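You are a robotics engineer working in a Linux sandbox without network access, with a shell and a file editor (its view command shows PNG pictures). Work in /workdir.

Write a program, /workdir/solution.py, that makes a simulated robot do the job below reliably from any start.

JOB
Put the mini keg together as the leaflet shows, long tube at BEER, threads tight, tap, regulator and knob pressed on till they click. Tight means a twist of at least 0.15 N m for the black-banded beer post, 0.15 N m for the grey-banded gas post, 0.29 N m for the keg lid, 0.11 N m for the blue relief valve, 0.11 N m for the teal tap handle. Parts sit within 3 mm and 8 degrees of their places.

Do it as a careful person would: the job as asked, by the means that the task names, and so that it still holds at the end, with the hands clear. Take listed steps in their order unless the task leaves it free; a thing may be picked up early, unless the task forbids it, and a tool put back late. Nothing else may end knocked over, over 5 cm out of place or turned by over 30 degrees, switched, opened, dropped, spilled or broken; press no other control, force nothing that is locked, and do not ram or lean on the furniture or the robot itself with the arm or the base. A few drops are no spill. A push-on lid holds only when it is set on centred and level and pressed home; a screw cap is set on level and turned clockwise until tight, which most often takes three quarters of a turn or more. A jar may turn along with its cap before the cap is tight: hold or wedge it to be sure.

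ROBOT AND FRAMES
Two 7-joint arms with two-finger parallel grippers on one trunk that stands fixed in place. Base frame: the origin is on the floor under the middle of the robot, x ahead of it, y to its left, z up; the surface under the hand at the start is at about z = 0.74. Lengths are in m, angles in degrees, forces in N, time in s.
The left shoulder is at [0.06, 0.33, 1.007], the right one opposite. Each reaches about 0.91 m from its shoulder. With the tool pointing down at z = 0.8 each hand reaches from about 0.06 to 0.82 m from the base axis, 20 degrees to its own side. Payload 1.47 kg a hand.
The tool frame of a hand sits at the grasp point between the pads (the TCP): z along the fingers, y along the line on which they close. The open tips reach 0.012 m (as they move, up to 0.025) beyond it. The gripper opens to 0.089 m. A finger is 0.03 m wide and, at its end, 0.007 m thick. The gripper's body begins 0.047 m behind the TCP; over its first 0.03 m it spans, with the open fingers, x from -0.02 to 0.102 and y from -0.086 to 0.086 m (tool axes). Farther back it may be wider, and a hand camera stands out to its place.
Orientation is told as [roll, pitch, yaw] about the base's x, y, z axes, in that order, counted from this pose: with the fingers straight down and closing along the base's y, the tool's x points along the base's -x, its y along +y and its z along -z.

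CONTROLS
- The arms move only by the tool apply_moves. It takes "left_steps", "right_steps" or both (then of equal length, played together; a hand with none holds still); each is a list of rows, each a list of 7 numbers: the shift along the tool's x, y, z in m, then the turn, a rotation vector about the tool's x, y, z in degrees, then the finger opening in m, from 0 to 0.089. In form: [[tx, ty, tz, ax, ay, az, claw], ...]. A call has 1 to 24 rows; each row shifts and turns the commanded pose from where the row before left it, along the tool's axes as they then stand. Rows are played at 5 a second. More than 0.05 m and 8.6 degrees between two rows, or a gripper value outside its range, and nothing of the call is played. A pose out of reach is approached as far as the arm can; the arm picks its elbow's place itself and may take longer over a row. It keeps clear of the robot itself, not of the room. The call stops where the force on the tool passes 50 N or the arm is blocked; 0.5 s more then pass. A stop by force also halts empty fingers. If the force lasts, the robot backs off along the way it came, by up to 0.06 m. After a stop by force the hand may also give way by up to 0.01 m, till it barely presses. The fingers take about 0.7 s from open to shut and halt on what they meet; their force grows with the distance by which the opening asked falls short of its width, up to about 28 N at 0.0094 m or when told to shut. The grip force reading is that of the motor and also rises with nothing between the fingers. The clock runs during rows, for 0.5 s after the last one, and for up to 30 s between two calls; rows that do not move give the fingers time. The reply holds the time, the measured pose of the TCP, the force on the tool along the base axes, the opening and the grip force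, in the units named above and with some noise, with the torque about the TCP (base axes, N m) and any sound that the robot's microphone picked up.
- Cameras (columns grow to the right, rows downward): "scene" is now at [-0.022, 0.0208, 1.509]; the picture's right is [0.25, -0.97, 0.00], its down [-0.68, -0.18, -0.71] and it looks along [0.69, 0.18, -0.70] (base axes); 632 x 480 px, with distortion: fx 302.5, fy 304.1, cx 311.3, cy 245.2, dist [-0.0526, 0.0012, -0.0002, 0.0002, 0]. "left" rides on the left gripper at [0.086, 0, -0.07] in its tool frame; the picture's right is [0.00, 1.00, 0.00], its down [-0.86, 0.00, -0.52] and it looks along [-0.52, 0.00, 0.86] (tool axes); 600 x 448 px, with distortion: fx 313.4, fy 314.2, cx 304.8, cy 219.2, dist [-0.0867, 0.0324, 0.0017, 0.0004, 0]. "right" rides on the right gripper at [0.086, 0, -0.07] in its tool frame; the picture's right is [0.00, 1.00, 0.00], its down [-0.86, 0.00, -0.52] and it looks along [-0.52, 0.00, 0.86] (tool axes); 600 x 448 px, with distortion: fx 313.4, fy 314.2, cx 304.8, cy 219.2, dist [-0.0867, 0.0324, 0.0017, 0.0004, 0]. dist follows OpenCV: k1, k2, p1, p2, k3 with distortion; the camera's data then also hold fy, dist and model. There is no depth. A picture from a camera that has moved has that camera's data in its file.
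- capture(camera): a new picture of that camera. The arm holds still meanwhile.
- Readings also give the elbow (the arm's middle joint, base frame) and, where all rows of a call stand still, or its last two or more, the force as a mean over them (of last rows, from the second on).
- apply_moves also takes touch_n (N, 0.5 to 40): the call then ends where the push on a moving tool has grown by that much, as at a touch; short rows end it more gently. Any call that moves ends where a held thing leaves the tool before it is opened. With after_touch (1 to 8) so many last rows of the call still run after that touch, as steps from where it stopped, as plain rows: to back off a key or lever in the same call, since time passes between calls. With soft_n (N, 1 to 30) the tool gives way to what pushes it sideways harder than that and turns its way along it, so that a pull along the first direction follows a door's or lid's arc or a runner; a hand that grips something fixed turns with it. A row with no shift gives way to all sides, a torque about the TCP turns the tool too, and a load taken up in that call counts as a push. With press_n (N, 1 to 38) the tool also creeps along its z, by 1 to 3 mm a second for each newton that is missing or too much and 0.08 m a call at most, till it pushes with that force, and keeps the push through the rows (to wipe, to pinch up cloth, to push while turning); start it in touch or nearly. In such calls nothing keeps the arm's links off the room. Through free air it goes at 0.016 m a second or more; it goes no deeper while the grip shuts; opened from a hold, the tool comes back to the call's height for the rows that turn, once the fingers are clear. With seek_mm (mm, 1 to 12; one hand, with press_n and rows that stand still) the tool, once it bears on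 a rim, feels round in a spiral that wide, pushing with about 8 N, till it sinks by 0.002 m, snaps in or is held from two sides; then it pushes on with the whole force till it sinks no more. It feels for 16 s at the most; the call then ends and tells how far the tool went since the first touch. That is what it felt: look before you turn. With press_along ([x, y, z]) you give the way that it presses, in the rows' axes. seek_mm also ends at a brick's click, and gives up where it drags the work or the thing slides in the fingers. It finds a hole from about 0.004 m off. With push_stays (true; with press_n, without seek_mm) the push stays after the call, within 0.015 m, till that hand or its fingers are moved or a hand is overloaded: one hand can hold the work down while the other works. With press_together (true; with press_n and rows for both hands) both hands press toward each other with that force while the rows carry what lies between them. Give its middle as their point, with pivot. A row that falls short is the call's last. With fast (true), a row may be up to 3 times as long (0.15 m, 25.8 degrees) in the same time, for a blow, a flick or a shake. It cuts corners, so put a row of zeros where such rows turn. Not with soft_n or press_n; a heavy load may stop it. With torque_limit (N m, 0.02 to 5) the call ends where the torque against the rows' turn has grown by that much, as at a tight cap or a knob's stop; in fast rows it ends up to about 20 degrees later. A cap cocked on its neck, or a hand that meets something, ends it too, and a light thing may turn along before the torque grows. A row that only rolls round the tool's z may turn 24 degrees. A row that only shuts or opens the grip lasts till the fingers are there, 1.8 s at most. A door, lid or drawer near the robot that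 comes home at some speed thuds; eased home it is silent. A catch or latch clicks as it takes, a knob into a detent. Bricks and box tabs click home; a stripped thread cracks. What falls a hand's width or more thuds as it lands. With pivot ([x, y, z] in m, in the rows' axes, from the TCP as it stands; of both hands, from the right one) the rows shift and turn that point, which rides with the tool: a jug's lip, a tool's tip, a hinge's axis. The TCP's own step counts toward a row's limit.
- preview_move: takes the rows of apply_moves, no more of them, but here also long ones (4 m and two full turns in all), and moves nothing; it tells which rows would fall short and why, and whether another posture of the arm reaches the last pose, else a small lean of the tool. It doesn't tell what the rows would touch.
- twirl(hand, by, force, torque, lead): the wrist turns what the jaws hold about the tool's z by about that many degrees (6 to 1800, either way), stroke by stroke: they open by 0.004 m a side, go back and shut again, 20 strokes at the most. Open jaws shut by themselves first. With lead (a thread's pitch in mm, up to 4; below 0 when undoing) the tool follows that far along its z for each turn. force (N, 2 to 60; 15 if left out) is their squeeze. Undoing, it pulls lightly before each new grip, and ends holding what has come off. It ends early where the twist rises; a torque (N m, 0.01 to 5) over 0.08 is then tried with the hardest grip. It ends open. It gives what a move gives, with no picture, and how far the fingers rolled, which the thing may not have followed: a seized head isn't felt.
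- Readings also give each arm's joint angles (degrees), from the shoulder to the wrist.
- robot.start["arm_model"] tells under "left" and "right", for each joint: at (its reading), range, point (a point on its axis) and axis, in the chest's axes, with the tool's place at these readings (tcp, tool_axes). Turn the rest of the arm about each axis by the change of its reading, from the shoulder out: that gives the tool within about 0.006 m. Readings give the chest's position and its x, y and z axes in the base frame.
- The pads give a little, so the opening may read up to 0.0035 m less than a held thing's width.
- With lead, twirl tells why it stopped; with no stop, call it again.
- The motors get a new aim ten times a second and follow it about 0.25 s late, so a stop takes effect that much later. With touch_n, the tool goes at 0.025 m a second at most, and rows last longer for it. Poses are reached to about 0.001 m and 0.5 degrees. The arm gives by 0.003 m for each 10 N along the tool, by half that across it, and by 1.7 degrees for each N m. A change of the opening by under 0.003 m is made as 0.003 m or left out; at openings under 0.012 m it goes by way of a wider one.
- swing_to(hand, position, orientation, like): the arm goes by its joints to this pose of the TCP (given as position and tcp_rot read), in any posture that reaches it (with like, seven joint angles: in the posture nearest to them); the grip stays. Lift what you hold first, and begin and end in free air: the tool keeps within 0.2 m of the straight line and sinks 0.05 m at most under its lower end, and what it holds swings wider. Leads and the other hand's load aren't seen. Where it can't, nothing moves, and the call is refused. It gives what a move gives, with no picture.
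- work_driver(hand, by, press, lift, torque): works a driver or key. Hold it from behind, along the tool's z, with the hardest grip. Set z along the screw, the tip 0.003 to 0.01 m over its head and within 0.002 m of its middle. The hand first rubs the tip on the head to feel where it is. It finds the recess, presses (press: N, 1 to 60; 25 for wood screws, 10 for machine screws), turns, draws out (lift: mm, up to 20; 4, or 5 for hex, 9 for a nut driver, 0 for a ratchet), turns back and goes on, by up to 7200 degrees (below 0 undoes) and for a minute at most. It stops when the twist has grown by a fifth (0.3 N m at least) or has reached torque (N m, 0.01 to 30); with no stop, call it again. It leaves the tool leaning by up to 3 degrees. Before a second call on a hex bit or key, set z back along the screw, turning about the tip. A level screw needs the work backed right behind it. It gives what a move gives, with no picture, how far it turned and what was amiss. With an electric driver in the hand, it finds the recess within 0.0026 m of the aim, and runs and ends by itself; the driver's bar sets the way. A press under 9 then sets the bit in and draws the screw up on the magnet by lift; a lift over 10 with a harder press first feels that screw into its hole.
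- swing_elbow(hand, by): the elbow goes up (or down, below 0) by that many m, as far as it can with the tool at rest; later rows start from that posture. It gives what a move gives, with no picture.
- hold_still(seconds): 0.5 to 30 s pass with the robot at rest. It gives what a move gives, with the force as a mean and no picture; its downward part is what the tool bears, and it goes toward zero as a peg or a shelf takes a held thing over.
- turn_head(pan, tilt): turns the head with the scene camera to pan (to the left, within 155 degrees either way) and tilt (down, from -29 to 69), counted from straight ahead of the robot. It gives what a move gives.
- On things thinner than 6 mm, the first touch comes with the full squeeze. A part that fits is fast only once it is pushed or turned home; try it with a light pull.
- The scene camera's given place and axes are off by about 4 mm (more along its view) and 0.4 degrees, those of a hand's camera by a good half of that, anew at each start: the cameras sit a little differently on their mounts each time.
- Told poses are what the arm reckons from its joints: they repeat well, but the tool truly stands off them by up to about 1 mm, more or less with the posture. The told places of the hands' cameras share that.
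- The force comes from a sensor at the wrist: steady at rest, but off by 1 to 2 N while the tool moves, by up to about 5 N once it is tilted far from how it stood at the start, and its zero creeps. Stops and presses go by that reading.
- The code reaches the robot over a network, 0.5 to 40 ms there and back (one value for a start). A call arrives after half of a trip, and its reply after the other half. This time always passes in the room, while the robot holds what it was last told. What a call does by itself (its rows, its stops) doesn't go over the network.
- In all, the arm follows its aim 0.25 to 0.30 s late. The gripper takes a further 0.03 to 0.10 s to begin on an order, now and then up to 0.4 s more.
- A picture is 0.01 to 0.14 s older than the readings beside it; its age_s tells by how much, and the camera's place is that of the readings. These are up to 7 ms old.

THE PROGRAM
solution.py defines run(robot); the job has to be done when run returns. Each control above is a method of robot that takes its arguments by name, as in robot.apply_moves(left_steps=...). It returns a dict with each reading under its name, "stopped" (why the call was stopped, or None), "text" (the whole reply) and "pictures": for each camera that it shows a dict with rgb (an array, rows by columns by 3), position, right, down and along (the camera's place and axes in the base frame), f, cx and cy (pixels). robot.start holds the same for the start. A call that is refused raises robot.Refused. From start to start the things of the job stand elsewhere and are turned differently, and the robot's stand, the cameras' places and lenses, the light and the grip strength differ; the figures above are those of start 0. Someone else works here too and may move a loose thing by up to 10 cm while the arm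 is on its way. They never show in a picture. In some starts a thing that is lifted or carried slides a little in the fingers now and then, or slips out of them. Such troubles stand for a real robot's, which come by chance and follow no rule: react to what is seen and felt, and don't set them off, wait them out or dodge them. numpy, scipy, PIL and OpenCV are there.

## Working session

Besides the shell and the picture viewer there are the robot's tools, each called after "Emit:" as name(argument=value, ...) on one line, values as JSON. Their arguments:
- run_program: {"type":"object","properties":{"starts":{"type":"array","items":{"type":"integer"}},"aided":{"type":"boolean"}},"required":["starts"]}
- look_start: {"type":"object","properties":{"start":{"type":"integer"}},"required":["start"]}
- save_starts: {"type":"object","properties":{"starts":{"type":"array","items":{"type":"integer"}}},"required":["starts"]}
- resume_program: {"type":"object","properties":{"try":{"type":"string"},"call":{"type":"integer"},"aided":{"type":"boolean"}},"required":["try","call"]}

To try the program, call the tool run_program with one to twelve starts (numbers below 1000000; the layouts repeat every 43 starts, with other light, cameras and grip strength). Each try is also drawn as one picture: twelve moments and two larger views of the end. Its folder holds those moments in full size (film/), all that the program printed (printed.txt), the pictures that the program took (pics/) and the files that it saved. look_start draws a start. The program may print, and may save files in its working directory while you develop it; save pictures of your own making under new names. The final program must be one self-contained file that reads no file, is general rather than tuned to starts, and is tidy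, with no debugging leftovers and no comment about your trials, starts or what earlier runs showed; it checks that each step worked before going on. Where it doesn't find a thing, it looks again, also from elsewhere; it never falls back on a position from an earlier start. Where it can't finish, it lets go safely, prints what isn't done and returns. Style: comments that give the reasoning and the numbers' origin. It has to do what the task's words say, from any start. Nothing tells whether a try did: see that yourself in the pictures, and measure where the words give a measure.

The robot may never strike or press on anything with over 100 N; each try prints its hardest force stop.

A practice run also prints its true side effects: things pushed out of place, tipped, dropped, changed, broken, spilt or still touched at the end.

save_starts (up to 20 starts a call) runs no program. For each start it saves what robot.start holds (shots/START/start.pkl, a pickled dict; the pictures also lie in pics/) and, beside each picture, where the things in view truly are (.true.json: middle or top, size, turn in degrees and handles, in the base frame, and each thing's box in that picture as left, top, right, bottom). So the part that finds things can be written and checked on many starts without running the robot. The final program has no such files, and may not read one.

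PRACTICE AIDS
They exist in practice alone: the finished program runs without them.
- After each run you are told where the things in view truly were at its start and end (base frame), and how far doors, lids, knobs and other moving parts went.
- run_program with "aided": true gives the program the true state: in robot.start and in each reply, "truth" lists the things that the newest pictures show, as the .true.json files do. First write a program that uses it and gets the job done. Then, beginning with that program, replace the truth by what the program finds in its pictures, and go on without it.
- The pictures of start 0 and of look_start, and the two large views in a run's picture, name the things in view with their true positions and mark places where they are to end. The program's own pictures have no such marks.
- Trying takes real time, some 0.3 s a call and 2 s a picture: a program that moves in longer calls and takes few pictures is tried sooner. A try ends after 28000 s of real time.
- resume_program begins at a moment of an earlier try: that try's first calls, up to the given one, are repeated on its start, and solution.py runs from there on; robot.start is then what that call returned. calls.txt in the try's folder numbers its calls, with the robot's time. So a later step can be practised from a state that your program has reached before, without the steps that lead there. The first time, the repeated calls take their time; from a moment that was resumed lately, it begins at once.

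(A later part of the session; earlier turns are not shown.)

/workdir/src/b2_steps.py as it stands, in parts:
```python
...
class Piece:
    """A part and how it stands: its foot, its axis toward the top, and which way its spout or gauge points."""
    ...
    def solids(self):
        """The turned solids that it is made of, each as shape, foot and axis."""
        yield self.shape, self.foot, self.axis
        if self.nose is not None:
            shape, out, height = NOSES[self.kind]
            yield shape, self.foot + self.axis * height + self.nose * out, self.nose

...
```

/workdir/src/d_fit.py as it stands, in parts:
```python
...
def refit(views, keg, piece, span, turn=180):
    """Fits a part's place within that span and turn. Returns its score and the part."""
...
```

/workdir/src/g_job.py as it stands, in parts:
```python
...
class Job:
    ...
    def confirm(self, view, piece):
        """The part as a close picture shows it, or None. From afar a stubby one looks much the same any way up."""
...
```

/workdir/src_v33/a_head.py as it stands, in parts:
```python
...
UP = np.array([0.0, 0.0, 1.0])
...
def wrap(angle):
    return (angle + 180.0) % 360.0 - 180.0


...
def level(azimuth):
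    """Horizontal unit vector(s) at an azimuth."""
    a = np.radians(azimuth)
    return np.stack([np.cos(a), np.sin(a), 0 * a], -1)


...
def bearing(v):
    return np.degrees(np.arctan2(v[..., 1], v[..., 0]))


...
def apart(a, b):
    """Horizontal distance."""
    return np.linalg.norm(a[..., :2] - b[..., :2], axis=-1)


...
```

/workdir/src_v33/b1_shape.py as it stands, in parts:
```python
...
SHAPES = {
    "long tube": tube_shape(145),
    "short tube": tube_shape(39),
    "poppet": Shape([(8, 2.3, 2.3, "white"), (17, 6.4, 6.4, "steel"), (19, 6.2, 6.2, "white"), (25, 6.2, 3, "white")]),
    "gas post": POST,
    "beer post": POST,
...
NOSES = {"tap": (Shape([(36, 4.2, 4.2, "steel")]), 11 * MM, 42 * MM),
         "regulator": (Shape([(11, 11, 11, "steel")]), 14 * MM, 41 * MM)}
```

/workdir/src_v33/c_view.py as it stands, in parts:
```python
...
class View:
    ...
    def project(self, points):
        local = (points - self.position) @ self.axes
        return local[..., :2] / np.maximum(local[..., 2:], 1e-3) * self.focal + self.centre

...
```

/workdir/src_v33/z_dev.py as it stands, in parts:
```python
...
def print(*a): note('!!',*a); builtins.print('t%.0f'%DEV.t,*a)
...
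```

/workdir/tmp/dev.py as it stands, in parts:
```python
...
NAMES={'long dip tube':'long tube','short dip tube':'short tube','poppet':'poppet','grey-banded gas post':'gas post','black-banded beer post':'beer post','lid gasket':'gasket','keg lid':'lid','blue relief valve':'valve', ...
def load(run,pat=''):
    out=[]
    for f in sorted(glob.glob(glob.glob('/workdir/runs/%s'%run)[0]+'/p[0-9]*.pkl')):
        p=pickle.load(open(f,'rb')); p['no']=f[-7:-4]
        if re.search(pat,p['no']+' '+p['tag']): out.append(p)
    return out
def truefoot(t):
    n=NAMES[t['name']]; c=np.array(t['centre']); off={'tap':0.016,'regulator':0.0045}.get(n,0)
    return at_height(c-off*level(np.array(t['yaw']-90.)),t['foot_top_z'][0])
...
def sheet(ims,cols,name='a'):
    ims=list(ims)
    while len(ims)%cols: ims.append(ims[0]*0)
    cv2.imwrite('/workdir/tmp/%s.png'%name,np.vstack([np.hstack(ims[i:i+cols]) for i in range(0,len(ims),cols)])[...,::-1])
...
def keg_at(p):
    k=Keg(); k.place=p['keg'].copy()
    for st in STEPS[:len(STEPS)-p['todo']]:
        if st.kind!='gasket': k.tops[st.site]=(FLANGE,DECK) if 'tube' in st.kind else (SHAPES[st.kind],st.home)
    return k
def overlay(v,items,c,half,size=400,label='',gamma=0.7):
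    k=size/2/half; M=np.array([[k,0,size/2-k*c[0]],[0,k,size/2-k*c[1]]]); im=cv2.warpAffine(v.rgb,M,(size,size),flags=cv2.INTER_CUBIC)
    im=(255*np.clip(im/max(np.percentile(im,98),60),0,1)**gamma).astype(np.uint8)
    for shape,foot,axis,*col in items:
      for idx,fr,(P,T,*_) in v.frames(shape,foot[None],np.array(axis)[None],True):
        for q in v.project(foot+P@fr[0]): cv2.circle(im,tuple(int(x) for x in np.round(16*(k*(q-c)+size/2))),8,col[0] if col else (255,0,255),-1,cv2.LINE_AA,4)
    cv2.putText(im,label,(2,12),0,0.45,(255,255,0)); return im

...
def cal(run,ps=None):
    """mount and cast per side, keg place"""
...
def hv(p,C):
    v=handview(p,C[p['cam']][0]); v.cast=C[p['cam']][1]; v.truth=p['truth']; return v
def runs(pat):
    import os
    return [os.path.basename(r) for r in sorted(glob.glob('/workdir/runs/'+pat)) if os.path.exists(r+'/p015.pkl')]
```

```bash
cd /workdir && sed -n 291,560p src/g_job.py; cat src/z_dev.py
```

```text
            return False
        heading = arm.pose[3] + turned
        self.descend(arm, hold, hold.poses(piece.foot, np.array([heading]), hold.tilt - pose[4])[0])
        return True

    def confirm(self, view, piece):
        """The part as a close picture shows it, or None. From afar a stubby one looks much the same any way up."""
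        score, found = refit([view], self.keg, piece, 0.008, 12)
        # The paint tells little where a spout hides the body, or where the lid's top mirrors the wood.
        if not found.lying and (view.hide_nose(found) or piece.kind == "lid"):
            found.foot, fit = locate(view, found.shape, piece.foot, 0.008, piece.axis)
            score = max(score, fit / 2)
        if piece.kind in STUBBY and piece in self.room.loose:
            for lean in (0, 180, *FALLEN[piece.kind]):
                for other, otherwise in sightings([view], self.keg, piece.kind, piece.place[:3] + square_grid(0.004, 0.004), lean):
                    if other > 1.15 * score:
                        score, found = other, otherwise
            found = found if found.lying else way_up(view, found)
        return found if score > 0.12 else None

    def mistaken(self, view, post):
        """Whether a close picture shows the band from the side, and black."""
        return abs(unit(view.position - post.middle) @ post.axis) < 0.9 and pallor([view], self.keg, post) < 0.25

    def descend(self, arm, hold, pose):
        pose[3] = arm.pose[3] + wrap(pose[3] - arm.pose[3])
        above = shifted(pose, (hold.rise - 0.01) * UP)
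        if arm.play(between(arm.pose, above, 0.005, 5) + between(above, pose, 0.005, 5) + [pose], touch_n=5, free=True):
            if arm.position[2] > pose[2] + 0.002:
                raise arm.missed(pose, "the fingers met something on the way down")

    def grasp(self, arm, width, claw=0.0):
        arm.stay(1, claw=claw)
        if not arm.grips(width):
            raise arm.missed(arm.pose, f"the fingers shut to {arm.gap / MM:.0f} mm")

    def take(self, move):
        arm, hold, self.move, self.offered = move.arm, move.hold, move, None
        self.grasp(arm, hold.width)
        # The pads have drawn it to their middle; along them it is where it was seen.
        taken = move.piece.moved(arm.axes.T, -arm.axes.T @ arm.position)
        taken.foot[1], taken.axis = hold.piece.foot[1], unit(taken.axis * [1, 0, 1])
        arm.held = hold.piece = taken
        self.room.loose.remove(move.piece)
        self.rise(arm, 0.035)

    def put_down(self, move):
        arm = move.arm
        self.fly(arm, shifted(move.place, 0.03 * UP))
        arm.lower(0.034, 2.5)
        load = arm.load
        self.room.loose.insert(0, Piece.at(load.kind, np.array([*load.middle[:2], move.goal.place[2], load.heading]),
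                                           np.copysign(move.goal.lean, load.lean)))
        self.release(arm, move.hold)

    def put_back(self, move):
        """Puts the carried part down where it came from, or elsewhere if the hand, as it now holds it, does not get there."""
        upright = move.piece.kind not in TOPPLERS and move.piece.upright
        stops = [move.piece, *self.room.stops(move.piece, upright)]
        moves = (self.room.move(move.piece, [(0, move.arm, move.hold)], stop) for stop in stops)
        self.put_down(next(filter(None, moves), move._replace(goal=move.piece, place=move.pick)))

    def release(self, arm, hold):
        arm.held = None
        arm.stay(1, claw=hold.opening - 0.004)
        self.rise(arm, hold.rise)

    # ------------------------------------------------------------------ onto the keg

    def mount(self, step):
        """Fetches the part, sets it on and makes it fast. Tells whether that felt right."""
        move = self.fetch(step)
        arm, hold = move.arm, move.hold
        self.seat(arm, hold, step, move.place[3])
        if step.fixing == "screw":
            return self.screw(step, arm.load.foot, arm, hold)
        if step.fixing == "snap":
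            arm.press(26)
        self.release(arm, hold)
        return arm.clicked or not step.fixing

    def finish(self, step, piece):
        """Makes a part fast that is already on its place: turns it on, or presses it down with the
        finger tips, which also feel whether its top is where it belongs."""
        if step.fixing == "screw":
            return self.screw(step, piece.foot)
        if step.kind == "gasket":
            return self.wipe_down(step, piece)
        arm, pose = self.fingertips_over(piece.foot + (piece.shape.height + 0.003) * UP)
        arm.lower(0.037 + piece.foot[2] - step.home, 7)
        arm.press(28 if step.fixing else 10)
        home = abs(arm.position[2] - pose[2] + 0.003 + piece.foot[2] - step.home) < 0.002
        self.rise(arm, 0.03)
        return home and (not step.fixing or any(arm.clicked for arm in self.arms))

    def fingertips_over(self, point, shift=None):
        """Brings shut fingers to 30 mm over the point. Gives the arm and its pose with the tips at that point."""
        cost, arm, _, pose = self.room.handling(Piece("lid", point), (0, 0), shift)
        if np.isinf(cost):
            raise Mishap("there is no room to press on it")
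        self.travel(arm, shifted(pose, 0.03 * UP))
        return arm, pose

    def wipe_down(self, step, gasket):
        """The gasket drops the last 14 mm and may stick on the neck. The finger tips press on
        its high side and slide outward till they, 14 mm thick, go down beside the neck."""
        out = -unit(at_height(gasket.axis, 0))
        if out.any():
            arm, _ = self.fingertips_over(self.keg.site(MIDDLE, step.entry + 0.002) + 0.024 * out, 0.008 * out)
            arm.lower(0.034, 3)
            arm.line(shifted(arm.pose, 0.008 * out), MM, settle=4, press_n=5, press_along=(arm.axes.T @ -UP).tolist())
            self.rise(arm, 0.035)
        return True

    def hover(self, arm, hold, step, heading):
        """Holds the part off to the side of its place as the camera sees it, so that both show."""
        pose = hold.poses(self.keg.site(step.site, step.entry), np.array([heading]))[0]
        sight = unit(hold.piece.foot - CAMERA)
        aside = axes_of(pose) @ np.cross(sight, [0, 1, 0]) * (min(self.keg.tops[step.site][0].radius, 0.023) + max(hold.piece.shape.radius, 0.014))
        if step.kind == "long tube":  # its end has to show against bare steel: behind the port, away from the labels
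            aside = 0.022 * level(heading + 90)
            aside *= np.sign(aside @ (self.keg.site(MIDDLE, 0) + 0.07 * level(self.keg.place[2]) - pose[:3]))
        self.fly(arm, shifted(pose, aside + (0.012 + max(0, -aside[2])) * UP))

    def sight(self, arm, hold, step):
        """Measures the part in the hand and its place on the keg in one picture, so that the camera's errors cancel.
        The place is the mean of what the labels and its own outline tell; None if neither shows where it was."""
        view = arm.look()
        arm.held = hold.piece = in_hand(view, hold)
        view.hide(arm.load.points())
        shape, z = self.keg.tops[step.site]
        feet = [self.keg.site(step.site, z)] if self.keg.follow(view, 0.003, 0) else []
        foot, fit = locate(view, shape, self.keg.site(step.site, z), 0.0014 if feet else 0.0028)
        feet += [foot] * int(fit > 0.25)
        return np.mean(feet, 0) if feet else None

    def seat(self, arm, hold, step, heading):
        """Sets the part on its place, and a threaded one into its thread. After a miss it looks at the
        keg anew, and from the third try on it aims round the place."""
        for attempt, miss in enumerate([np.zeros(3)] * 2 + list(2.5 * MM * level(np.array([0, 180, 90, 270.0]) + heading))):
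            if attempt in (1, 4):
                self.view_keg(arm)
            self.hover(arm, hold, step, heading)
            if not arm.grips(hold.width):
                raise Mishap("it has shifted in the fingers")
            tilt, target = hold.tilt, self.sight(arm, hold, step)
            if abs(hold.tilt - tilt) > 6:  # it has tipped between the pads, and the hand has to tip back as far
                cost, pose = self.room.best_pose(arm, hold, self.room.goal(step, hold), 0.02, prefer=heading)
                if np.isinf(cost):
                    raise Mishap("it has tipped in the fingers")
                heading = pose[3]
                self.hover(arm, hold, step, heading)
                target = self.sight(arm, hold, step)
            if target is None and attempt == 0:
                continue
            target = self.keg.site(step.site, DECK) if target is None else target
            if self.set_on(arm, hold, step, target + miss, attempt > 0):
                if step.fixing != "screw" or self.catch_thread(arm, hold, step):
                    return
            arm.stay(1, claw=0.0)
            if arm.line(shifted(arm.pose, max(step.entry + 0.008 - arm.load.foot[2], 0) * UP), 0.002, touch_n=7):
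                arm.held = None
                raise Mishap("it is stuck on its place")
        raise Mishap("it would not go on")

    def set_on(self, arm, hold, step, target, wary):
        """Lowers the part until it touches, and tells by the depth whether it went in."""
        heading, goal = arm.pose[3], self.room.goal(step, hold)
        self.offered = goal
        if step.kind in NOSES:
            heading += wrap(hold.heading(goal.nose) - heading)
        rest = goal.foot[2]
        over = hold.poses(at_height(target, step.entry + 0.006), np.array([heading]))[0]
        beside = shifted(over, max(0, arm.pose[2] - over[2]) * UP)
        arm.play(between(arm.pose, beside, 0.02, 7) + between(beside, over, 0.01, 7) + [over], free=True)
        if step.kind in TOPPLERS:
            # A push would tip these in the fingers, so they only peck. Once the tip is in, they go down along their own axis.
            for peck in PECKS:
                arm.play([shifted(arm.pose, (over[2] - 0.003 - arm.pose[2]) * UP)] + [shifted(over, peck - 0.003 * UP)] * 2, free=True)
                if not arm.lower(0.009, 2.5, 1.3 * MM):
                    axis = arm.load.axis
                    arm.line(shifted(arm.pose, axis * (rest - arm.load.foot[2]) / axis[2]), 0.005, touch_n=8)
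                    break
        else:
            # A push slides it in over the chamfers; from farther off it has to feel for the hole.
            arm.lower(step.entry + 0.006 - rest + 0.004, 7)
            if arm.load.foot[2] > rest + 0.003 or (wary and step.fixing == "screw"):
                arm.press(8, seek_mm=4)
        return arm.load.foot[2] < rest + 0.003

    # ------------------------------------------------------------------ threads

    def catch_thread(self, arm, hold, step):
        """Gives the part its first stroke, and tells whether the thread holds it."""
        foot = arm.load.foot
        _, low = self.room.swing(arm, hold, foot, arm.pose[3])
        arm.stay(1, claw=arm.gap - 0.005)
        self.stroke(arm, hold, step, foot, low)
        return arm.pull()

    def regrip(self, step, foot, arm, hold):
        """Changes to the hand and the grip that turn the part best: upright, only the last joint has to move."""
        better, grip = self.room.turner(step.kind, foot, arm, hold)
        if grip is not hold:
            piece, (heading, _) = Piece(step.kind, foot), self.room.swing(better, grip, foot)
            if hold:
                heading -= (heading - arm.pose[3]) % 60 * ("post" in step.kind)  # onto flats of the hexagon
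                self.release(arm, hold)
            if not any(self.approach(better, grip, grip.poses(piece.foot, np.array([heading]))[0], piece) for _ in range(2)):
                raise Mishap("it was not found again on the keg")
            foot[:] = piece.foot
            self.grasp(better, grip.width, grip.width - 0.005)
        return better, grip

    def screw(self, step, foot, arm=None, hold=None):
        """Turns the part clockwise stroke by stroke, fast and with a light grip until the twist rises, and then tight."""
        if arm:
            arm.held = None
        arm, hold = self.regrip(step, foot, arm, hold)
        high, low = self.room.swing(arm, hold, foot, arm.pose[3])
        turned, width = 0.0, arm.gap
        while turned < 2400:
            if arm.pose[3] < low + 40:
                back = high - arm.pose[3]
                back -= back % 60 * ("post" in step.kind)
                if back < 30:
                    raise Mishap("there is no room to turn it")
                arm.stay(1, claw=width + 0.01)
                headings = arm.pose[3] + np.linspace(0, back, 1 + int(np.ceil(back / 20)))
                arm.play(hold.poses(foot, np.append(headings[1:], [headings[-1]] * 2)), fast=True, free=True)
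            self.grasp(arm, width, width - 0.004)
            start = arm.pose[3]
            if self.stroke(arm, hold, step, foot, low) and arm.pose[3] > low + 15 and self.tighten(arm, hold, step, foot, low, width):
                self.release(arm, hold)
                return True
            turned += max(start - arm.pose[3], 30)
        raise Mishap("it does not get tight")

    def stroke(self, arm, hold, step, foot, low):
        """Turns down to that heading, following the thread. Tells whether the twist stopped it:
        0.07 N m is more than a free thread takes and less than the light grip passes on."""
        start, stride = arm.pose[3], 23.5 if abs(hold.tilt) < 2 else 12
        headings = np.linspace(start, low, 1 + max(1, int(np.ceil((start - low) / stride))))[1:]
        feet = foot - np.outer(np.minimum((start - headings) / 360 * step.pitch, max(0, foot[2] - step.home)), UP)
        stopped = arm.play(hold.poses(feet, headings), torque_limit=0.07, fast=True)
        foot[2] -= min((start - arm.pose[3]) / 360 * step.pitch, max(0, foot[2] - step.home))
        return stopped is not None

    def tighten(self, arm, hold, step, foot, low, width):
        """Turns on with the hardest grip, a few degrees at a time and with the twist read at rest. Tells whether
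        it reached 1.3 times what is asked, or, where the pads or the keg slip before that, at least 1.1 times."""
        arm.stay(1, claw=width + 0.008)
        slack, twists = arm.twist(foot), [0.0]
        self.grasp(arm, width)
        while arm.pose[3] > low and max(twists) < 1.3 * step.twist:
            if len(twists) > 7 and max(twists[-7:]) < max(twists[:-7]) + 0.01:
                return max(twists) > 1.1 * step.twist
            turned = arm.pose - [0, 0, 0, 3 if twists[-1] < 0.7 * step.twist else 1, 0]
            arm.play(hold.poses(foot, turned[3:4]))
            twists.append(arm.twist(foot) - slack)
        return max(twists) >= 1.3 * step.twist


def run(robot):
    job = Job(robot)
    try:
        job.run()
    except Mishap as mishap:
        job.let_go()
        print(f"Not finished ({mishap}); left to do:", ", ".join(step.kind for step in job.steps))


# ============================== development only ==============================
import re, pickle, time, traceback, builtins, os
np.set_printoptions(precision=4, suppress=True, linewidth=200)
NAMES={'long dip tube':'long tube','short dip tube':'short tube','poppet':'poppet','grey-banded gas post':'gas post','black-banded beer post':'beer post','lid gasket':'gasket','keg lid':'lid','blue relief valve':'valve','black beer tap':'tap','grey gas regulator':'regulator','teal tap handle':'handle','yellow pressure knob':'knob'}
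class DEV: job=None; n=0; calls=0; t=0; tag=''; truth=None; T={}; log=None; cheat=False; surveys=0; most=8; pressed=False; turned=0
def note(*a):
    if DEV.log is None: DEV.log=open('log.txt','w')
    builtins.print(*a,file=DEV.log,flush=True)
def print(*a): note('!!',*a); builtins.print('t%.0f'%DEV.t,*a)
def truefoot(t):
    n=NAMES[t['name']]; c=np.array(t['centre']); off={'tap':0.016,'regulator':0.0045}.get(n,0)
    return at_height(c-off*level(np.array(t['yaw']-90.)),t['foot_top_z'][0])
class Spy:
    def __init__(s,r): s.r=r; s.start=r.start; s.Refused=r.Refused; s.last=r.start
    def __getattr__(s,name):
        def f(**k):
            out=getattr(s.r,name)(**k); DEV.calls+=1
            if name=='capture':
                c=k['camera']; p=dict(out['pictures'][c]); DEV.n+=1; DEV.truth=out.get('truth'); j=DEV.job
                a=[a for a in j.arms if a.side==c]
                fr=[f.name for f in traceback.extract_stack()[:-1] if f.name not in('look','f','wrapped')][-1]
                p.update(cam=c,tag=fr+' '+(j.steps[0].kind if j.steps else ''),truth=DEV.truth,call=DEV.calls,read={kk:v for kk,v in {**s.last,**out}.items() if kk not in('pictures','truth')},
                         keg=j.keg.place.copy(),todo=len(j.steps),leaflet=j.room.leaflet.place.copy(),mount=a[0].mount.copy() if a else None,cast=a[0].cast.copy() if a else None,
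                         held=a and a[0].held and (a[0].held.kind,a[0].held.foot.copy(),a[0].held.axis.copy(),a[0].held.nose),lowest=j.move and j.move.hold.lowest,
                         loose=[(q.kind,q.foot.copy(),q.axis.copy(),q.nose) for q in j.room.loose],stand=j.room.stand)
                pickle.dump(p,open('p%03d.pkl'%DEV.n,'wb')); note('#%d   pic %03d %s'%(DEV.calls,DEV.n,p['tag']))
                return out
            s.last=out; DEV.t=out['t']; h=k.get('hand') or ('left' if 'left_steps' in k else 'right')
            extra=[l for l in out['text'].split('\n') if not l.startswith(('left','right','chest','head','t:','truth','stopped'))]
            R=Rotation.from_euler('xyz',out[h+'_tcp_rot'],degrees=True).as_matrix()*[-1,1,-1]
            fr=[f.name for f in traceback.extract_stack()[:-1] if f.name not in('call','send','play','line','stay','f','wrapped')][-1]
            note('#%d t%.1f %s %s n%d'%(DEV.calls,out['t'],h[0],fr if name=='apply_moves' else name,len(k.get(h+'_steps',[]))),','.join('%s=%s'%(kk[:6],np.round(np.array(v,float),2)) for kk,v in k.items() if 'steps' not in kk and kk not in('hand','press_along') and v is not False),
                 '%.4f %.4f %.4f'%tuple(out[h+'_position']),'h%.1f t%.1f'%(wrap(bearing(R[:,1])+90),np.degrees(np.arctan2(R[2,0],-R[2,2]))),'F%.1f,%.1f,%.1f'%tuple(out[h+'_contact_force']),'T%.2f,%.2f,%.2f'%tuple(out[h+'_wrist_torque']) if fr in('tighten','press','stroke') else '','g%.1f/%.0f'%(out[h+'_finger_gap']*1000,out[h+'_gripper_force']),
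                 'q3=%.0f q7=%.0f'%(out[h+'_joint angles'][2],out[h+'_joint angles'][6]),re.sub(r' \(\w+ hand\)|stopped in |the force on the tool changed by as much as was asked|; the commanded.*','',out['stopped'] or '')[:110],*[e[:200] for e in extra])
            return out
        return f
def true_pieces(truth):
    return [(Piece(NAMES[t['name']],truefoot(t),UP,level(t['yaw']-90.) if NAMES[t['name']] in NOSES else None),t) for t in truth or [] if t['name'] in NAMES]
def boxmid(q): return q.middle+(0 if q.nose is None else q.nose*{'tap':0.016,'regulator':0.0045}[q.kind])
def wrap_method(cls,name,after=None,before=None):
    old=getattr(cls,name)
    def wrapped(self,*a,**k):
        if before: before(self,*a)
        r=old(self,*a,**k)
        if after:
            o=after(self,r,*a)
            if o is not None: r=o
        return r
    setattr(cls,name,wrapped)
_look=Arm.look
def look(self):
    v=_look(self); v.truth=DEV.truth; return v
Arm.look=look
def after_stock(job,r,views):
    T={}
    for v in views:
        for p,t in true_pieces(v.truth): T[(p.kind,tuple(t['centre']))]=(p,t)
    want=[s.kind for s in job.steps]; good=[]
    for p,t in T.values():
        if p.kind not in want or (min(apart(p.foot,job.keg.site(s,0)) for s in(BEER,MIDDLE,GAS))<0.01 and t['tilt']<30 and p.foot[2]>0.76): continue
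        if t['tilt']>8:
            m=[q for q in job.room.loose if q.kind==p.kind and (not q.upright or t['tilt']<30) and np.linalg.norm(boxmid(q)-t['centre'])<0.007]
            print('LYING',p.kind,t['centre'],t['tilt'],'found' if m else 'MISSED'); good+=m[:1]; continue
        m=[q for q in job.room.loose if q.kind==p.kind and q.upright and np.linalg.norm(q.middle-p.middle)<0.006 and (p.nose is None or p.nose@q.nose>0.96)]
        if not m and DEV.cheat!=2: print('MISSED',p.kind,(p.foot-job.keg.site(0,0)).round(3))
        good.append(m[0] if m else p)
    if T and DEV.cheat: job.room.loose=good; job.room.stand=[] if DEV.surveys==0 else job.room.stand; job.room.note_stand()
    note('stock',[(q.kind,q.foot.round(3).tolist(),round(q.lean)) for q in job.room.loose],'keg',job.keg.place,'leaflet',job.room.leaflet.place)
_stock=Job.take_stock
def take_stock(job,views):
    if DEV.cheat!=2: _stock(job,views)
    else: job.room.loose=[]
    after_stock(job,None,views)
Job.take_stock=take_stock
def before_survey(job):
    DEV.surveys+=1
    if DEV.surveys>DEV.most: raise RuntimeError('dev stop')
wrap_method(Job,'survey',None,before_survey)
wrap_method(Job,'catch_thread',lambda j,r,*a: note('      CAUGHT',r))
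def after_tight(j,r,arm,hold,step,foot,*a): note('      TIGHT',r,step.kind,'%.3f'%arm.twist(foot),'turned %.0f'%DEV.turned)
wrap_method(Job,'tighten',after_tight)
def before_stroke(j,arm,*a): DEV.h0=arm.pose[3]
def after_stroke(j,r,arm,*a): DEV.turned+=DEV.h0-arm.pose[3]
wrap_method(Job,'stroke',after_stroke,before_stroke)
_do=Job.do
def do(job,step):
    DEV.turned=0; DEV.pressed=False
    if DEV.cheat and step.site in getattr(DEV,'skip',[]) and step.kind in ('tap','regulator','handle','knob','valve'): return print('SKIP',step.kind)
    try: _do(job,step)
    except Skip:
        print('SKIP',step.kind)
        if step.kind in('gas post','beer post','lid','tap','regulator'): DEV.skip=getattr(DEV,'skip',[])+[step.site]
Job.do=do
class Skip(Exception): pass
def before_fetch(job,step):
    if DEV.cheat and not any(p.kind==step.kind for p in job.room.loose): raise Skip
wrap_method(Job,'fetch',None,before_fetch)
_confirm=Job.confirm
def confirm(job,view,piece):
    r=_confirm(job,view,piece)
    if r: return r
    c=[(p,t) for p,t in true_pieces(view.truth) if p.kind==piece.kind]
    near=[p for p,t in c if t['tilt']<5 and apart(p.foot,piece.foot)<0.008]
    if near: print('CONFIRM FAILED',piece.kind)
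    if DEV.cheat and near: return near[0]
Job.confirm=confirm
def after_confirm(job,r,view,piece):
    c=[(p,t) for p,t in true_pieces(view.truth) if p.kind==piece.kind]
    if c and r:
        p,t=min(c,key=lambda c:apart(c[0].foot,piece.foot))
        if not piece.upright: return note('      confirm lying',((boxmid(r)-t['centre'])*1000).round(1),'heading %.0f lean %.0f'%(r.heading,r.lean),t['yaw'],t['tilt'])
        note('      confirm err',((r.foot-p.foot)*1000).round(1),'nose',None if p.nose is None else wrap(bearing(r.nose)-bearing(p.nose)).round(),'moved',(apart(p.foot,piece.foot)*1000).round())
        if apart(r.foot,p.foot)>0.003 or (p.nose is not None and p.nose@r.nose<0.99):
            print('BAD CONFIRM',p.kind)
            if DEV.cheat and t['tilt']<5: return p
wrap_method(Job,'confirm',after_confirm)
def after_plan(room,m,piece,step):
    if not m: return print('no plan',piece.kind,(piece.foot-room.keg.site(0,0)).round(3))
    note('== plan',piece.kind,m.arm.side,'cost %.1f tilt %.0f width %.0f'%(m.cost,m.hold.tilt,m.hold.width*1000),'pick',m.pick,'place',m.place)
wrap_method(Room,'plan',after_plan)
def after_set(job,r,arm,hold,step,*a): note('      SET',r,'aim err',(tool_axes(arm.pose[3],0.).T@(DEV.target-arm.load.foot)*1000).round(1)[:2],'foot z %.4f'%arm.load.foot[2])
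wrap_method(Job,'set_on',after_set)
def before_sight(job,arm,hold,step): DEV.f0=hold.piece.foot.copy(); DEV.k0=job.keg.place.copy()
def after_sight(job,r,arm,hold,step):
    DEV.target=job.keg.site(step.site,DECK) if r is None else r; e=''
    for p,t in true_pieces(DEV.truth):
        if p.kind==step.kind and np.linalg.norm(np.array(t['centre'])-arm.load.middle)<0.04:
            e='true-believed %s tilt %s'%((tool_axes(arm.pose[3],0.).T@(p.middle-arm.load.middle)*[1000,1000,-1000]).round(1),t['tilt'])
    note('      sight: in hand moved',((hold.piece.foot-DEV.f0)*1000).round(1),'lean %.1f %.1f'%(hold.tilt-arm.pose[4],np.degrees(hold.piece.axis[1])),'keg moved',((job.keg.place-DEV.k0)*1000).round(1)[:2],'site',None if r is None else ((r-job.keg.site(step.site,r[2]))*1000).round(1)[:2],e)
wrap_method(Job,'sight',after_sight,before_sight)
def after_view(job,r,*a):
    k=[t for t in DEV.truth or [] if t['name']=='mini keg']
    note('      keg',job.keg.place,*(['err',((job.keg.place-k[0]['centre'])*1000).round(1)[:2],'yaw',k[0]['yaw']] if k else []))
wrap_method(Job,'view_keg',after_view)
def after_check(job,r,step):
    e=None
    for p,t in true_pieces(DEV.truth):
        if p.kind==step.kind and apart(p.foot,job.keg.site(step.site,0))<0.03 and p.foot[2]>0.76:
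            e=(p.foot-job.keg.site(step.site,step.home))*1000
            note('      TRUE',e.round(1),'tilt',t['tilt'],'yaw',t['yaw'])
            if abs(e[2])>1.6 or t['tilt']>3: (note if step.kind=='gasket' and not DEV.pressed else print)('NOT HOME',step.kind,e.round(1),t['tilt'])
    note('      CHECK',step.kind,r and ((r.foot-job.keg.site(step.site,step.home))*1000).round(1),np.round(getattr(job.keg,'seen',0),2))
    if e is not None and not r: print('NOT SEEN',step.kind)
wrap_method(Job,'inspect',after_check)
def after_finish(j,r,step,piece): DEV.pressed=True; note('      FINISH',step.kind,r)
wrap_method(Job,'finish',after_finish)
_init=Job.__init__
def init(self,robot): _init(self,robot); DEV.job=self
Job.__init__=init
_run=run
def run(robot):
    t0=time.time(); DEV.cheat=CHEAT
    try: _run(Spy(robot))
    except Exception: note(traceback.format_exc()); builtins.print(traceback.format_exc()[-400:] if 'dev stop' not in traceback.format_exc() else 'dev stop')
    builtins.print('real %.0f cpu %.0f'%(time.time()-t0,time.process_time()))
```

```bash
cd /workdir && cat tmp/dev.py tmp/ed.py tmp/build.sh; echo ------; cat tmp/t40.py; echo ------; cat tmp/t66.py; echo -----; cat tmp/x1.py; ls runs; nproc
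```

```text
import pickle,glob,sys,re,time
for _f in sorted(glob.glob('/workdir/src/[a-y]*_*.py')): exec(open(_f).read())
np.set_printoptions(precision=4,suppress=True,linewidth=200)
NAMES={'long dip tube':'long tube','short dip tube':'short tube','poppet':'poppet','grey-banded gas post':'gas post','black-banded beer post':'beer post','lid gasket':'gasket','keg lid':'lid','blue relief valve':'valve','black beer tap':'tap','grey gas regulator':'regulator','teal tap handle':'handle','yellow pressure knob':'knob'}
def load(run,pat=''):
    out=[]
    for f in sorted(glob.glob(glob.glob('/workdir/runs/%s'%run)[0]+'/p[0-9]*.pkl')):
        p=pickle.load(open(f,'rb')); p['no']=f[-7:-4]
        if re.search(pat,p['no']+' '+p['tag']): out.append(p)
    return out
def truefoot(t):
    n=NAMES[t['name']]; c=np.array(t['centre']); off={'tap':0.016,'regulator':0.0045}.get(n,0)
    return at_height(c-off*level(np.array(t['yaw']-90.)),t['foot_top_z'][0])
def crop(v,shape,foot,axis=UP,size=260,half=None,draw=True,label=''):
    axis=np.array(axis,float); mid=foot+axis*shape.height/2; c=v.project(mid); d=np.linalg.norm(mid-v.position)
    half=half or 1.25*np.hypot(shape.radius,shape.height/2)/d*v.focal[0]+4; k=size/2/half
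    M=np.array([[k,0,size/2-k*c[0]],[0,k,size/2-k*c[1]]]); im=cv2.warpAffine(v.rgb,M,(size,size),flags=cv2.INTER_CUBIC)
    im=(255*np.clip(im/max(np.percentile(im,98),60),0,1)**0.8).astype(np.uint8)
    if draw:
      for idx,fr,(P,T,*_) in v.frames(shape,foot[None],axis[None],True):
        for q in v.project(foot+P@fr[0]): cv2.circle(im,tuple(int(x) for x in np.round(16*(k*(q-c)+size/2))),8,(255,0,255),-1,cv2.LINE_AA,4)
    cv2.putText(im,label,(2,12),0,0.4,(255,255,0)); return im
def sheet(ims,cols,name='a'):
    ims=list(ims)
    while len(ims)%cols: ims.append(ims[0]*0)
    cv2.imwrite('/workdir/tmp/%s.png'%name,np.vstack([np.hstack(ims[i:i+cols]) for i in range(0,len(ims),cols)])[...,::-1])
def local(v,shape,foot,r=0.008,axis=UP):
    for rad,st,fine in ((r,0.0007,False),(0.0012,0.0003,True),(0.0003,0.0001,True)):
        F=foot+square_grid(rad,st); s,_=v.match(shape,F,axis,fine); foot=F[s.argmax()]
    return foot,s.max()
def kegtruth(ps):
    for p in ps:
        for t in p['truth'] or []:
            if t['name']=='mini keg': return np.array([*t['centre'][:2],0.9])
def calib(ps,k,shapes=None,verbose=False):
    vs=[View(p) for p in ps]; S=shapes or (PORT,NECK,PORT); mount=np.zeros(6); kp=np.array([k[0],k[1],0.])
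    pts=lambda kp:[np.array([kp[0],kp[1],0.9])+s*0.068*level(np.array(90+kp[2])) for s in (-1,0,1)]
    for it in range(2):
        obs=[]
        for v in vs:
            v.remount(mount)
            for i,(sh,f) in enumerate(zip(S,pts(kp))):
                g,s=local(v,sh,f,0.009 if it==0 else 0.002); px=v.project(g+UP*sh.height)
                if s>0.25 and 10<px[0]<590 and 10<px[1]<(270 if abs(px[0]-300)<60 else 330): obs.append((v,i,px,s))
        def res(x):
            r=[]
            for v,i,px,s in obs:
                v.remount(x[:6]); r+=list((v.project(pts(x[6:])[i]+UP*S[i].height)-px)/0.5)
            return np.r_[r,x[:3]/0.003,x[3:6]/0.005]
        o=least_squares(res,np.r_[mount,kp],x_scale=[.001]*8+[.1],loss='soft_l1'); mount,kp=o.x[:6],o.x[6:]
    r=res(o.x)[:-6]*0.5
    if verbose: print('mount',mount*1000,'keg',(kp[:2]-k[:2])*1000,'%.2f'%kp[2],'n',len(obs),'rms %.2f'%r.std(),'s',np.round([o_[3] for o_ in obs],2))
    return mount,kp,vs
def frame_of(rpy): return Rotation.from_euler('xyz', rpy, degrees=True).as_matrix() @ np.diag([-1.,1,-1])
def handview(p,m):
    r=p['read']; h=p['cam']; R=frame_of(r[h+'_tcp_rot']); v=View(p,m,(np.array(r[h+"_position"]),R))
    for b in finger_boxes(r[h+'_finger_gap']): v.hide(corners(b+np.array([[-1],[1]])*0.001)@R.T+r[h+'_position'])
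    return v
def alltruth(ps):
    T={}
    for p in ps:
        for t in p['truth']:
            if t['name'] in NAMES: T[(t['name'],tuple(t['centre']))]=t
    return list(T.values())
def keg_at(p):
    k=Keg(); k.place=p['keg'].copy()
    for st in STEPS[:len(STEPS)-p['todo']]:
        if st.kind!='gasket': k.tops[st.site]=(FLANGE,DECK) if 'tube' in st.kind else (SHAPES[st.kind],st.home)
    return k
def overlay(v,items,c,half,size=400,label='',gamma=0.7):
    k=size/2/half; M=np.array([[k,0,size/2-k*c[0]],[0,k,size/2-k*c[1]]]); im=cv2.warpAffine(v.rgb,M,(size,size),flags=cv2.INTER_CUBIC)
    im=(255*np.clip(im/max(np.percentile(im,98),60),0,1)**gamma).astype(np.uint8)
    for shape,foot,axis,*col in items:
      for idx,fr,(P,T,*_) in v.frames(shape,foot[None],np.array(axis)[None],True):
        for q in v.project(foot+P@fr[0]): cv2.circle(im,tuple(int(x) for x in np.round(16*(k*(q-c)+size/2))),8,col[0] if col else (255,0,255),-1,cv2.LINE_AA,4)
    cv2.putText(im,label,(2,12),0,0.45,(255,255,0)); return im

def recal(run,ps=None):
    """mounts as the present code would find them"""
    import os
    f='/workdir/tmp/mount_%s.pkl'%run
    if os.path.exists(f): return pickle.load(open(f,'rb'))
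    ps=ps or load(run); out={}
    for side in('right','left'):
        mine=[p for p in ps if p['cam']==side][:7]; vs=[handview(p,np.zeros(6)) for p in mine]; k=Keg(); k.place=mine[3]['keg'].copy()
        out[side]=k.calibrate(vs[:3],finger_tip(vs[3:])); out[side+'keg']=k.place
    pickle.dump(out,open(f,'wb')); return out

def cal(run,ps=None):
    """mount and cast per side, keg place"""
    import os
    f='/workdir/tmp/cal_%s.pkl'%run
    if os.path.exists(f): return pickle.load(open(f,'rb'))
    ps=ps or load(run); out={}
    for side in('right','left'):
        mine=[p for p in ps if p['cam']==side][:7]; vs=[handview(p,np.zeros(6)) for p in mine]; k=Keg(); k.place=mine[3]['keg'].copy()
        m=k.calibrate(vs[:3],finger_tip(vs[3:])); out[side]=(m,k.cast(vs[:3])); out['keg']=k.place
    pickle.dump(out,open(f,'wb')); return out
def hv(p,C):
    v=handview(p,C[p['cam']][0]); v.cast=C[p['cam']][1]; v.truth=p['truth']; return v
def runs(pat):
    import os
    return [os.path.basename(r) for r in sorted(glob.glob('/workdir/runs/'+pat)) if os.path.exists(r+'/p015.pkl')]
def sub(f,a,b,cnt=1):
    f='/workdir/src/'+f; s=open(f).read(); assert a in s,(f,a); open(f,'w').write(s.replace(a,b,cnt))
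def cut(f,a,b,new):
    """replace from the start of a up to the start of b"""
    f='/workdir/src/'+f; s=open(f).read(); i=s.index(a); j=s.index(b,i+1) if b else len(s); open(f,'w').write(s[:i]+new+s[j:])
#!/bin/sh
# usage: build.sh final | dev [True|False]
cd /workdir
if [ "$1" = final ]; then cat src/[a-y]*.py > solution.py; else (cat src/[a-z]*.py; echo "CHEAT=${2:-False}"; [ -n "$3" ] && cat $3) > solution.py; fi
python3 -c "import ast;ast.parse(open('solution.py').read())" && wc -l solution.py
------
exec(open('/workdir/tmp/dev.py').read())
rows=[];ims=[]
def boxmid(q): return q.middle+(0 if q.nose is None else q.nose*{'tap':0.016,'regulator':0.0045}[q.kind])
for run in sum([runs(a) for a in sys.argv[1:]],[]):
    ps=load(run); C=cal(run,ps)
    for p in ps:
        if not p['tag'].startswith('approach'): continue
        v=hv(p,C); j=Job.__new__(Job); j.keg=keg=keg_at(p)
        ts=[t for t in p['truth'] if t['name'] in NAMES and t['tilt']<5]
        if not ts: continue
        t=min(ts,key=lambda t:np.linalg.norm(np.array(t['centre'])-v.hand[0]))
        if np.linalg.norm(np.array(t['centre'])-v.hand[0])>0.14 or apart(np.array(t['centre']),v.hand[0])>0.03: continue
        kind=NAMES[t['name']]; f=truefoot(t); nose=level(t['yaw']-90.+6) if kind in NOSES else None
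        q0=Piece(kind,f+[0.003,-0.002,0],UP,nose); s,_=refit([v],keg,q0,0.008,12)
        q=j.confirm(v,q0) or q0
        e=apart(q.foot,f)*1000; de=0 if nose is None else wrap(bearing(q.nose)-t['yaw']+90)
        rows.append((kind,s,e,de))
        if s<0.18 or e>2.5 or abs(de)>5 or not q.upright:
            print(run,p['no'],kind,'s %.2f err %.1f nose %.0f lean %.0f'%(s,e,de,q.lean))
            ims.append(overlay(v,list(q.solids()),v.project(q.middle),70,280,run+' '+p['no']))
for k in SHAPES:
    r=np.array([x[1:] for x in rows if x[0]==k])
    if len(r): print(k,len(r),'score min %.2f med %.2f'%(r[:,0].min(),np.median(r[:,0])),'err med %.1f max %.1f'%(np.median(r[:,1]),r[:,1].max()),r[:,2].round() if k in NOSES else '')
if ims: sheet(ims[:20],5)
------
__name__='x'; exec(open('/workdir/tmp/t36.py').read())
import copy
def case(seed):
    g=np.random.default_rng(seed); st=int(g.integers(32)); i=int(g.integers(13))
    f='/workdir/tmp/room%d.pkl'%st
    import os
    if not os.path.exists(f):
        room,_=scene(st); pickle.dump((room.keg.place,room.leaflet.place,[(p.kind,p.foot,p.axis,p.nose) for p in room.loose],room.stand,{k:v for k,v in room.arms[0].robot.start.items() if k!='pictures'}),open(f,'wb'))
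    kp,lp,loose,stand,start=pickle.load(open(f,'rb'))
    r=R(); r.start=start; room=Room([Arm(r,'right'),Arm(r,'left')]); room.keg.place=kp; room.fence(); room.leaflet.place=lp; room.stand=stand; room.loose=[Piece(*q) for q in loose]
    for step in STEPS[:i]:
        c=[p for p in room.loose if p.kind==step.kind]
        if c: room.loose.remove(c[0])
        room.keg.add(step)
    step=STEPS[i]; c=[p for p in room.loose if p.kind==step.kind]
    if not c: return None
    room.loose.remove(c[0]); o=at_height(c[0].foot,TABLE)
    for _ in range(200):
        p=o+(room.keg_home-o)*g.uniform(0,0.7)*(g.random()<0.6)+level(g.uniform(0,360))*0.1*np.sqrt(g.random())
        lean=g.choice(FALLEN[step.kind]) if FALLEN[step.kind] and (step.kind!='lid' or g.random()<0.3) else 0
        q=Piece.at(step.kind,np.append(p,g.uniform(0,360)),lean)
        if room.clearance(q.points()[None])[0]>0.001 and p[0]>room.keg_home[0]-0.22: break
    room.loose.append(q); return st,step,room,q
def solve(room,step,q):
    out=[]
    for _ in range(8):
        m=room.plan(q,step)
        if not m:
            s=room.room_for(q)
            if s: room.keg.place=room.keg.place+s[0]; out.append('slide'); continue
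            m=room.clearing(q)
            if not m: return False,out
            out.append('clear')
        out.append(show(m))
        if m.goal.foot[2]>TABLE+0.031: return True,out
        room.loose.remove(m.piece); n=Piece.at(m.goal.kind,m.goal.place,m.goal.lean); room.loose.append(n)
        if m.piece is q: q=n
    return False,out
for seed in (range(int(sys.argv[1]),int(sys.argv[2])) if sys.argv[1]!='l' else map(int,sys.argv[2:])):
    c=case(seed)
    if not c: continue
    st,step,room,q=c; t0=time.time(); d=q.middle-room.keg_home
    ok,out=solve(room,step,q)
    print('OK  ' if ok else 'FAIL',seed,'st',st,step.kind,'keg',room.keg_home[:2],'at',d[:2].round(3),'r %.3f'%np.hypot(*d[:2]),'h %.0f lean %.0f'%(q.heading,q.lean),' '.join(out),'%.0fs'%(time.time()-t0),flush=True)
-----

def gtruth(job,tag,heading=None):
    t=[t for t in DEV.truth or [] if t['name']=='lid gasket']; k=[t for t in DEV.truth or [] if t['name']=='mini keg']
    if k: DEV.kc=np.array(k[0]['centre'])
    if not t: return print(tag,'unseen')
    d=(np.array(t[0]['centre'])-at_height(DEV.kc,0.903))*1000
    if heading is not None: d[:2]=(tool_axes(heading,0.).T@d)[:2]
    print(tag,d.round(1),'tilt',t[0]['tilt']); return t[0]['tilt']
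def oblique(job,arm):
    target=job.keg.site(MIDDLE,DECK+0.01)
    job.travel(arm,arm.viewpoint(target,arm.azimuth(target),50.,0.16)); return arm.look()
def wipe(job,step,gasket,force):
    out=-unit(at_height(gasket.axis,0))
    cost,arm,hold,pose=job.room.handling(Piece('poppet',job.keg.site(MIDDLE,step.entry+0.002)+0.024*out),(0,0),0.008*out)
    print('wipe',arm.side,'cost %.1f'%cost,pose[3:],'out %.0f'%bearing(out))
    job.travel(arm,shifted(pose,0.03*UP))
    arm.lower(0.034,3); z0=arm.position[2]
    arm.line(shifted(arm.pose,0.0078*out),0.001,settle=4,press_n=force,press_along=(arm.axes.T@-UP).tolist()); z1=arm.position[2]
    arm.press(10)
    print('  tips at',np.round((np.array([z0,z1,arm.position[2]])-pose[2]+0.018)*1000,1),'r %.1f'%((arm.position-pose[:3])@out*1000+17))
    job.rise(arm,0.03)
def exp(job):
    job.first_look(); step=STEPS[6]; job.steps=[step]
    k=[t for t in DEV.truth or [] if t['name']=='mini keg']
    for f in sorted(os.listdir('.')):
        if f.endswith('.pkl'):
            for t in pickle.load(open(f,'rb'))['truth']:
                if t['name']=='mini keg': DEV.kc=np.array(t['centre'])
    move=job.fetch(step); arm,hold=move.arm,move.hold
    job.seat(arm,hold,step,move.place[3])
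    h=arm.pose[3]; A=tool_axes(h,0.).T
    arm.look(); gtruth(job,'touch',h)
    print('  believed',(A@(arm.load.foot-DEV.kc)*1000).round(1)[:2],'target',(A@(DEV.target-DEV.kc)*1000).round(1)[:2],'labels',(A@(job.keg.site(0,0)-DEV.kc)*1000).round(1)[:2],'z %.4f'%arm.load.foot[2],'h %.0f'%h,'in hand',(hold.piece.foot*1000).round(1))
    job.release(arm,hold)
    for force in (5,8,12):
        oblique(job,arm)
        piece=job.inspect(step); tilt=gtruth(job,'on')
        if not piece or not tilt: break
        wipe(job,step,piece,force)
    else:
        oblique(job,arm); gtruth(job,'on')
Job.run=exp
003_start0
004_start0
005_start0
006_start6
007_start6
008_start14
009_start14
010_start14
011_start14
012_start14
013_start14
014_start14
015_start0
015_start11
015_start19
015_start2
015_start21
015_start26
015_start27
015_start9
016_start2
017_start0
017_start14
018_start14
019_start14
020_start14
021_start14
022_start0
022_start14
023_start0
023_start14
024_start11
024_start2
024_start21
024_start26
024_start27
024_start5
024_start6
024_start9
025_start13
025_start19
025_start25
025_start3
026_start13
026_start19
026_start25
026_start3
027_start13
027_start19
027_start2
027_start5
028_start19
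028_start2
028_start25
028_start5
029_start0
029_start1
029_start13
029_start21
029_start26
029_start3
029_start6
029_start9
030_start10
030_start11
030_start12
030_start26
030_start4
030_start7
030_start8
030_start9
031_start10
031_start11
031_start12
031_start2
031_start26
031_start4
031_start7
031_start8
032_start10
032_start11
032_start12
032_start26
032_start4
032_start7
032_start8
032_start9
033_start14
033_start15
033_start16
033_start17
033_start18
033_start4
2
```

```bash
cd /workdir && cat > tmp/t40.py <<'EOF'
exec(open('/workdir/tmp/dev.py').read())
import types
rows=[];ims=[]
KINDS=sys.argv[1].split(',')
for run in sum([runs(a) for a in sys.argv[2:]],[]):
    ps=load(run); C=cal(run,ps)
    for p in ps:
        if not p['tag'].startswith('approach') or not p['truth']: continue
        ts=[t for t in p['truth'] if t['name'] in NAMES and (t['tilt']<5 or t['tilt']>170)]
        if not ts: continue
        pos=np.array(p['read'][p['cam']+'_position'])
        t=min(ts,key=lambda t:np.linalg.norm(np.array(t['centre'])-pos))
        kind=NAMES[t['name']]
        if kind not in KINDS and KINDS!=['all']: continue
        if np.linalg.norm(np.array(t['centre'])-pos)>0.14 or apart(np.array(t['centre']),pos)>0.03: continue
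        v=hv(p,C); j=Job.__new__(Job); j.keg=keg=keg_at(p)
        f=truefoot(t); nose=level(t['yaw']-90.+6) if kind in NOSES else None
        q0=Piece(kind,f+[0.003,-0.002,0],UP,nose); s,_=refit([v],keg,q0,0.008,12)
        j.room=types.SimpleNamespace(loose=[q0] if f[2]<0.8 else []); v.rim=-1
        q=j.confirm(v,q0); none=q is None; q=q or q0
        e=apart(q.middle,np.array(t['centre']) if nose is None else f)*1000; de=0 if nose is None else wrap(bearing(q.nose)-t['yaw']+90)
        rows.append((kind,s,e,de,v.rim,t['tilt']))
        if none or e>2.5 or abs(de)>5 or abs(abs(q.lean)-t['tilt'])>10 or t['tilt']>170 or v.rim>0.25:
            print(run,p['no'],kind,'none' if none else '','s %.2f err %.1f nose %.0f lean %.0f true %.0f rim %.2f'%(s,e,de,q.lean,t['tilt'],v.rim))
            ims.append(overlay(v,list(q.solids()),v.project(q.middle),70,280,run+' '+p['no']))
for k in SHAPES:
    r=np.array([x[1:] for x in rows if x[0]==k])
    if len(r): print(k,len(r),'score min %.2f med %.2f'%(r[:,0].min(),np.median(r[:,0])),'err med %.1f max %.1f'%(np.median(r[:,1]),r[:,1].max()),r[:,2].round() if k in NOSES else '',np.sort(r[r[:,4]<5,3]).round(2)[-8:])
if ims: sheet(ims[:20],5)
EOF
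time python3 tmp/t40.py lid,valve,knob '029*' '030*' '033*'
```

```text
030_start7 050 valve  s 0.62 err 1.4 nose 0 lean 0 true 0 rim 0.27
030_start8 042 valve  s 0.59 err 2.1 nose 0 lean 0 true 0 rim 0.25
033_start17 093 lid  s 0.21 err 2.6 nose 0 lean 0 true 180 rim 0.28
033_start17 148 lid  s 0.36 err 1.3 nose 0 lean 180 true 180 rim 0.48
033_start4 056 valve  s 0.45 err 0.2 nose 0 lean 180 true 180 rim 0.80
033_start4 074 valve  s 0.44 err 0.4 nose 0 lean 180 true 180 rim 0.79
033_start4 092 valve  s 0.45 err 0.1 nose 0 lean 180 true 180 rim 0.80
033_start4 110 valve  s 0.45 err 0.2 nose 0 lean 180 true 180 rim 0.80
033_start4 128 valve  s 0.44 err 0.4 nose 0 lean 180 true 180 rim 0.79
033_start4 146 valve  s 0.46 err 0.7 nose 0 lean 180 true 180 rim 0.78
033_start4 164 valve  s 0.43 err 0.4 nose 0 lean 180 true 180 rim 0.78
033_start4 182 valve  s 0.44 err 0.2 nose 0 lean 180 true 180 rim 0.77
lid 39 score min 0.06 med 0.51 err med 0.6 max 2.6  [0.03 0.03 0.03 0.03 0.03 0.03 0.03 0.04]
valve 36 score min 0.43 med 0.58 err med 0.6 max 2.1  [0.22 0.23 0.23 0.24 0.25 0.25 0.25 0.27]
knob 16 score min 0.38 med 0.49 err med 0.8 max 2.1  [0.02 0.02 0.02 0.03 0.03 0.04 0.04 0.05]
real	0m15.076s
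user	0m13.980s
sys	0m1.192s
```

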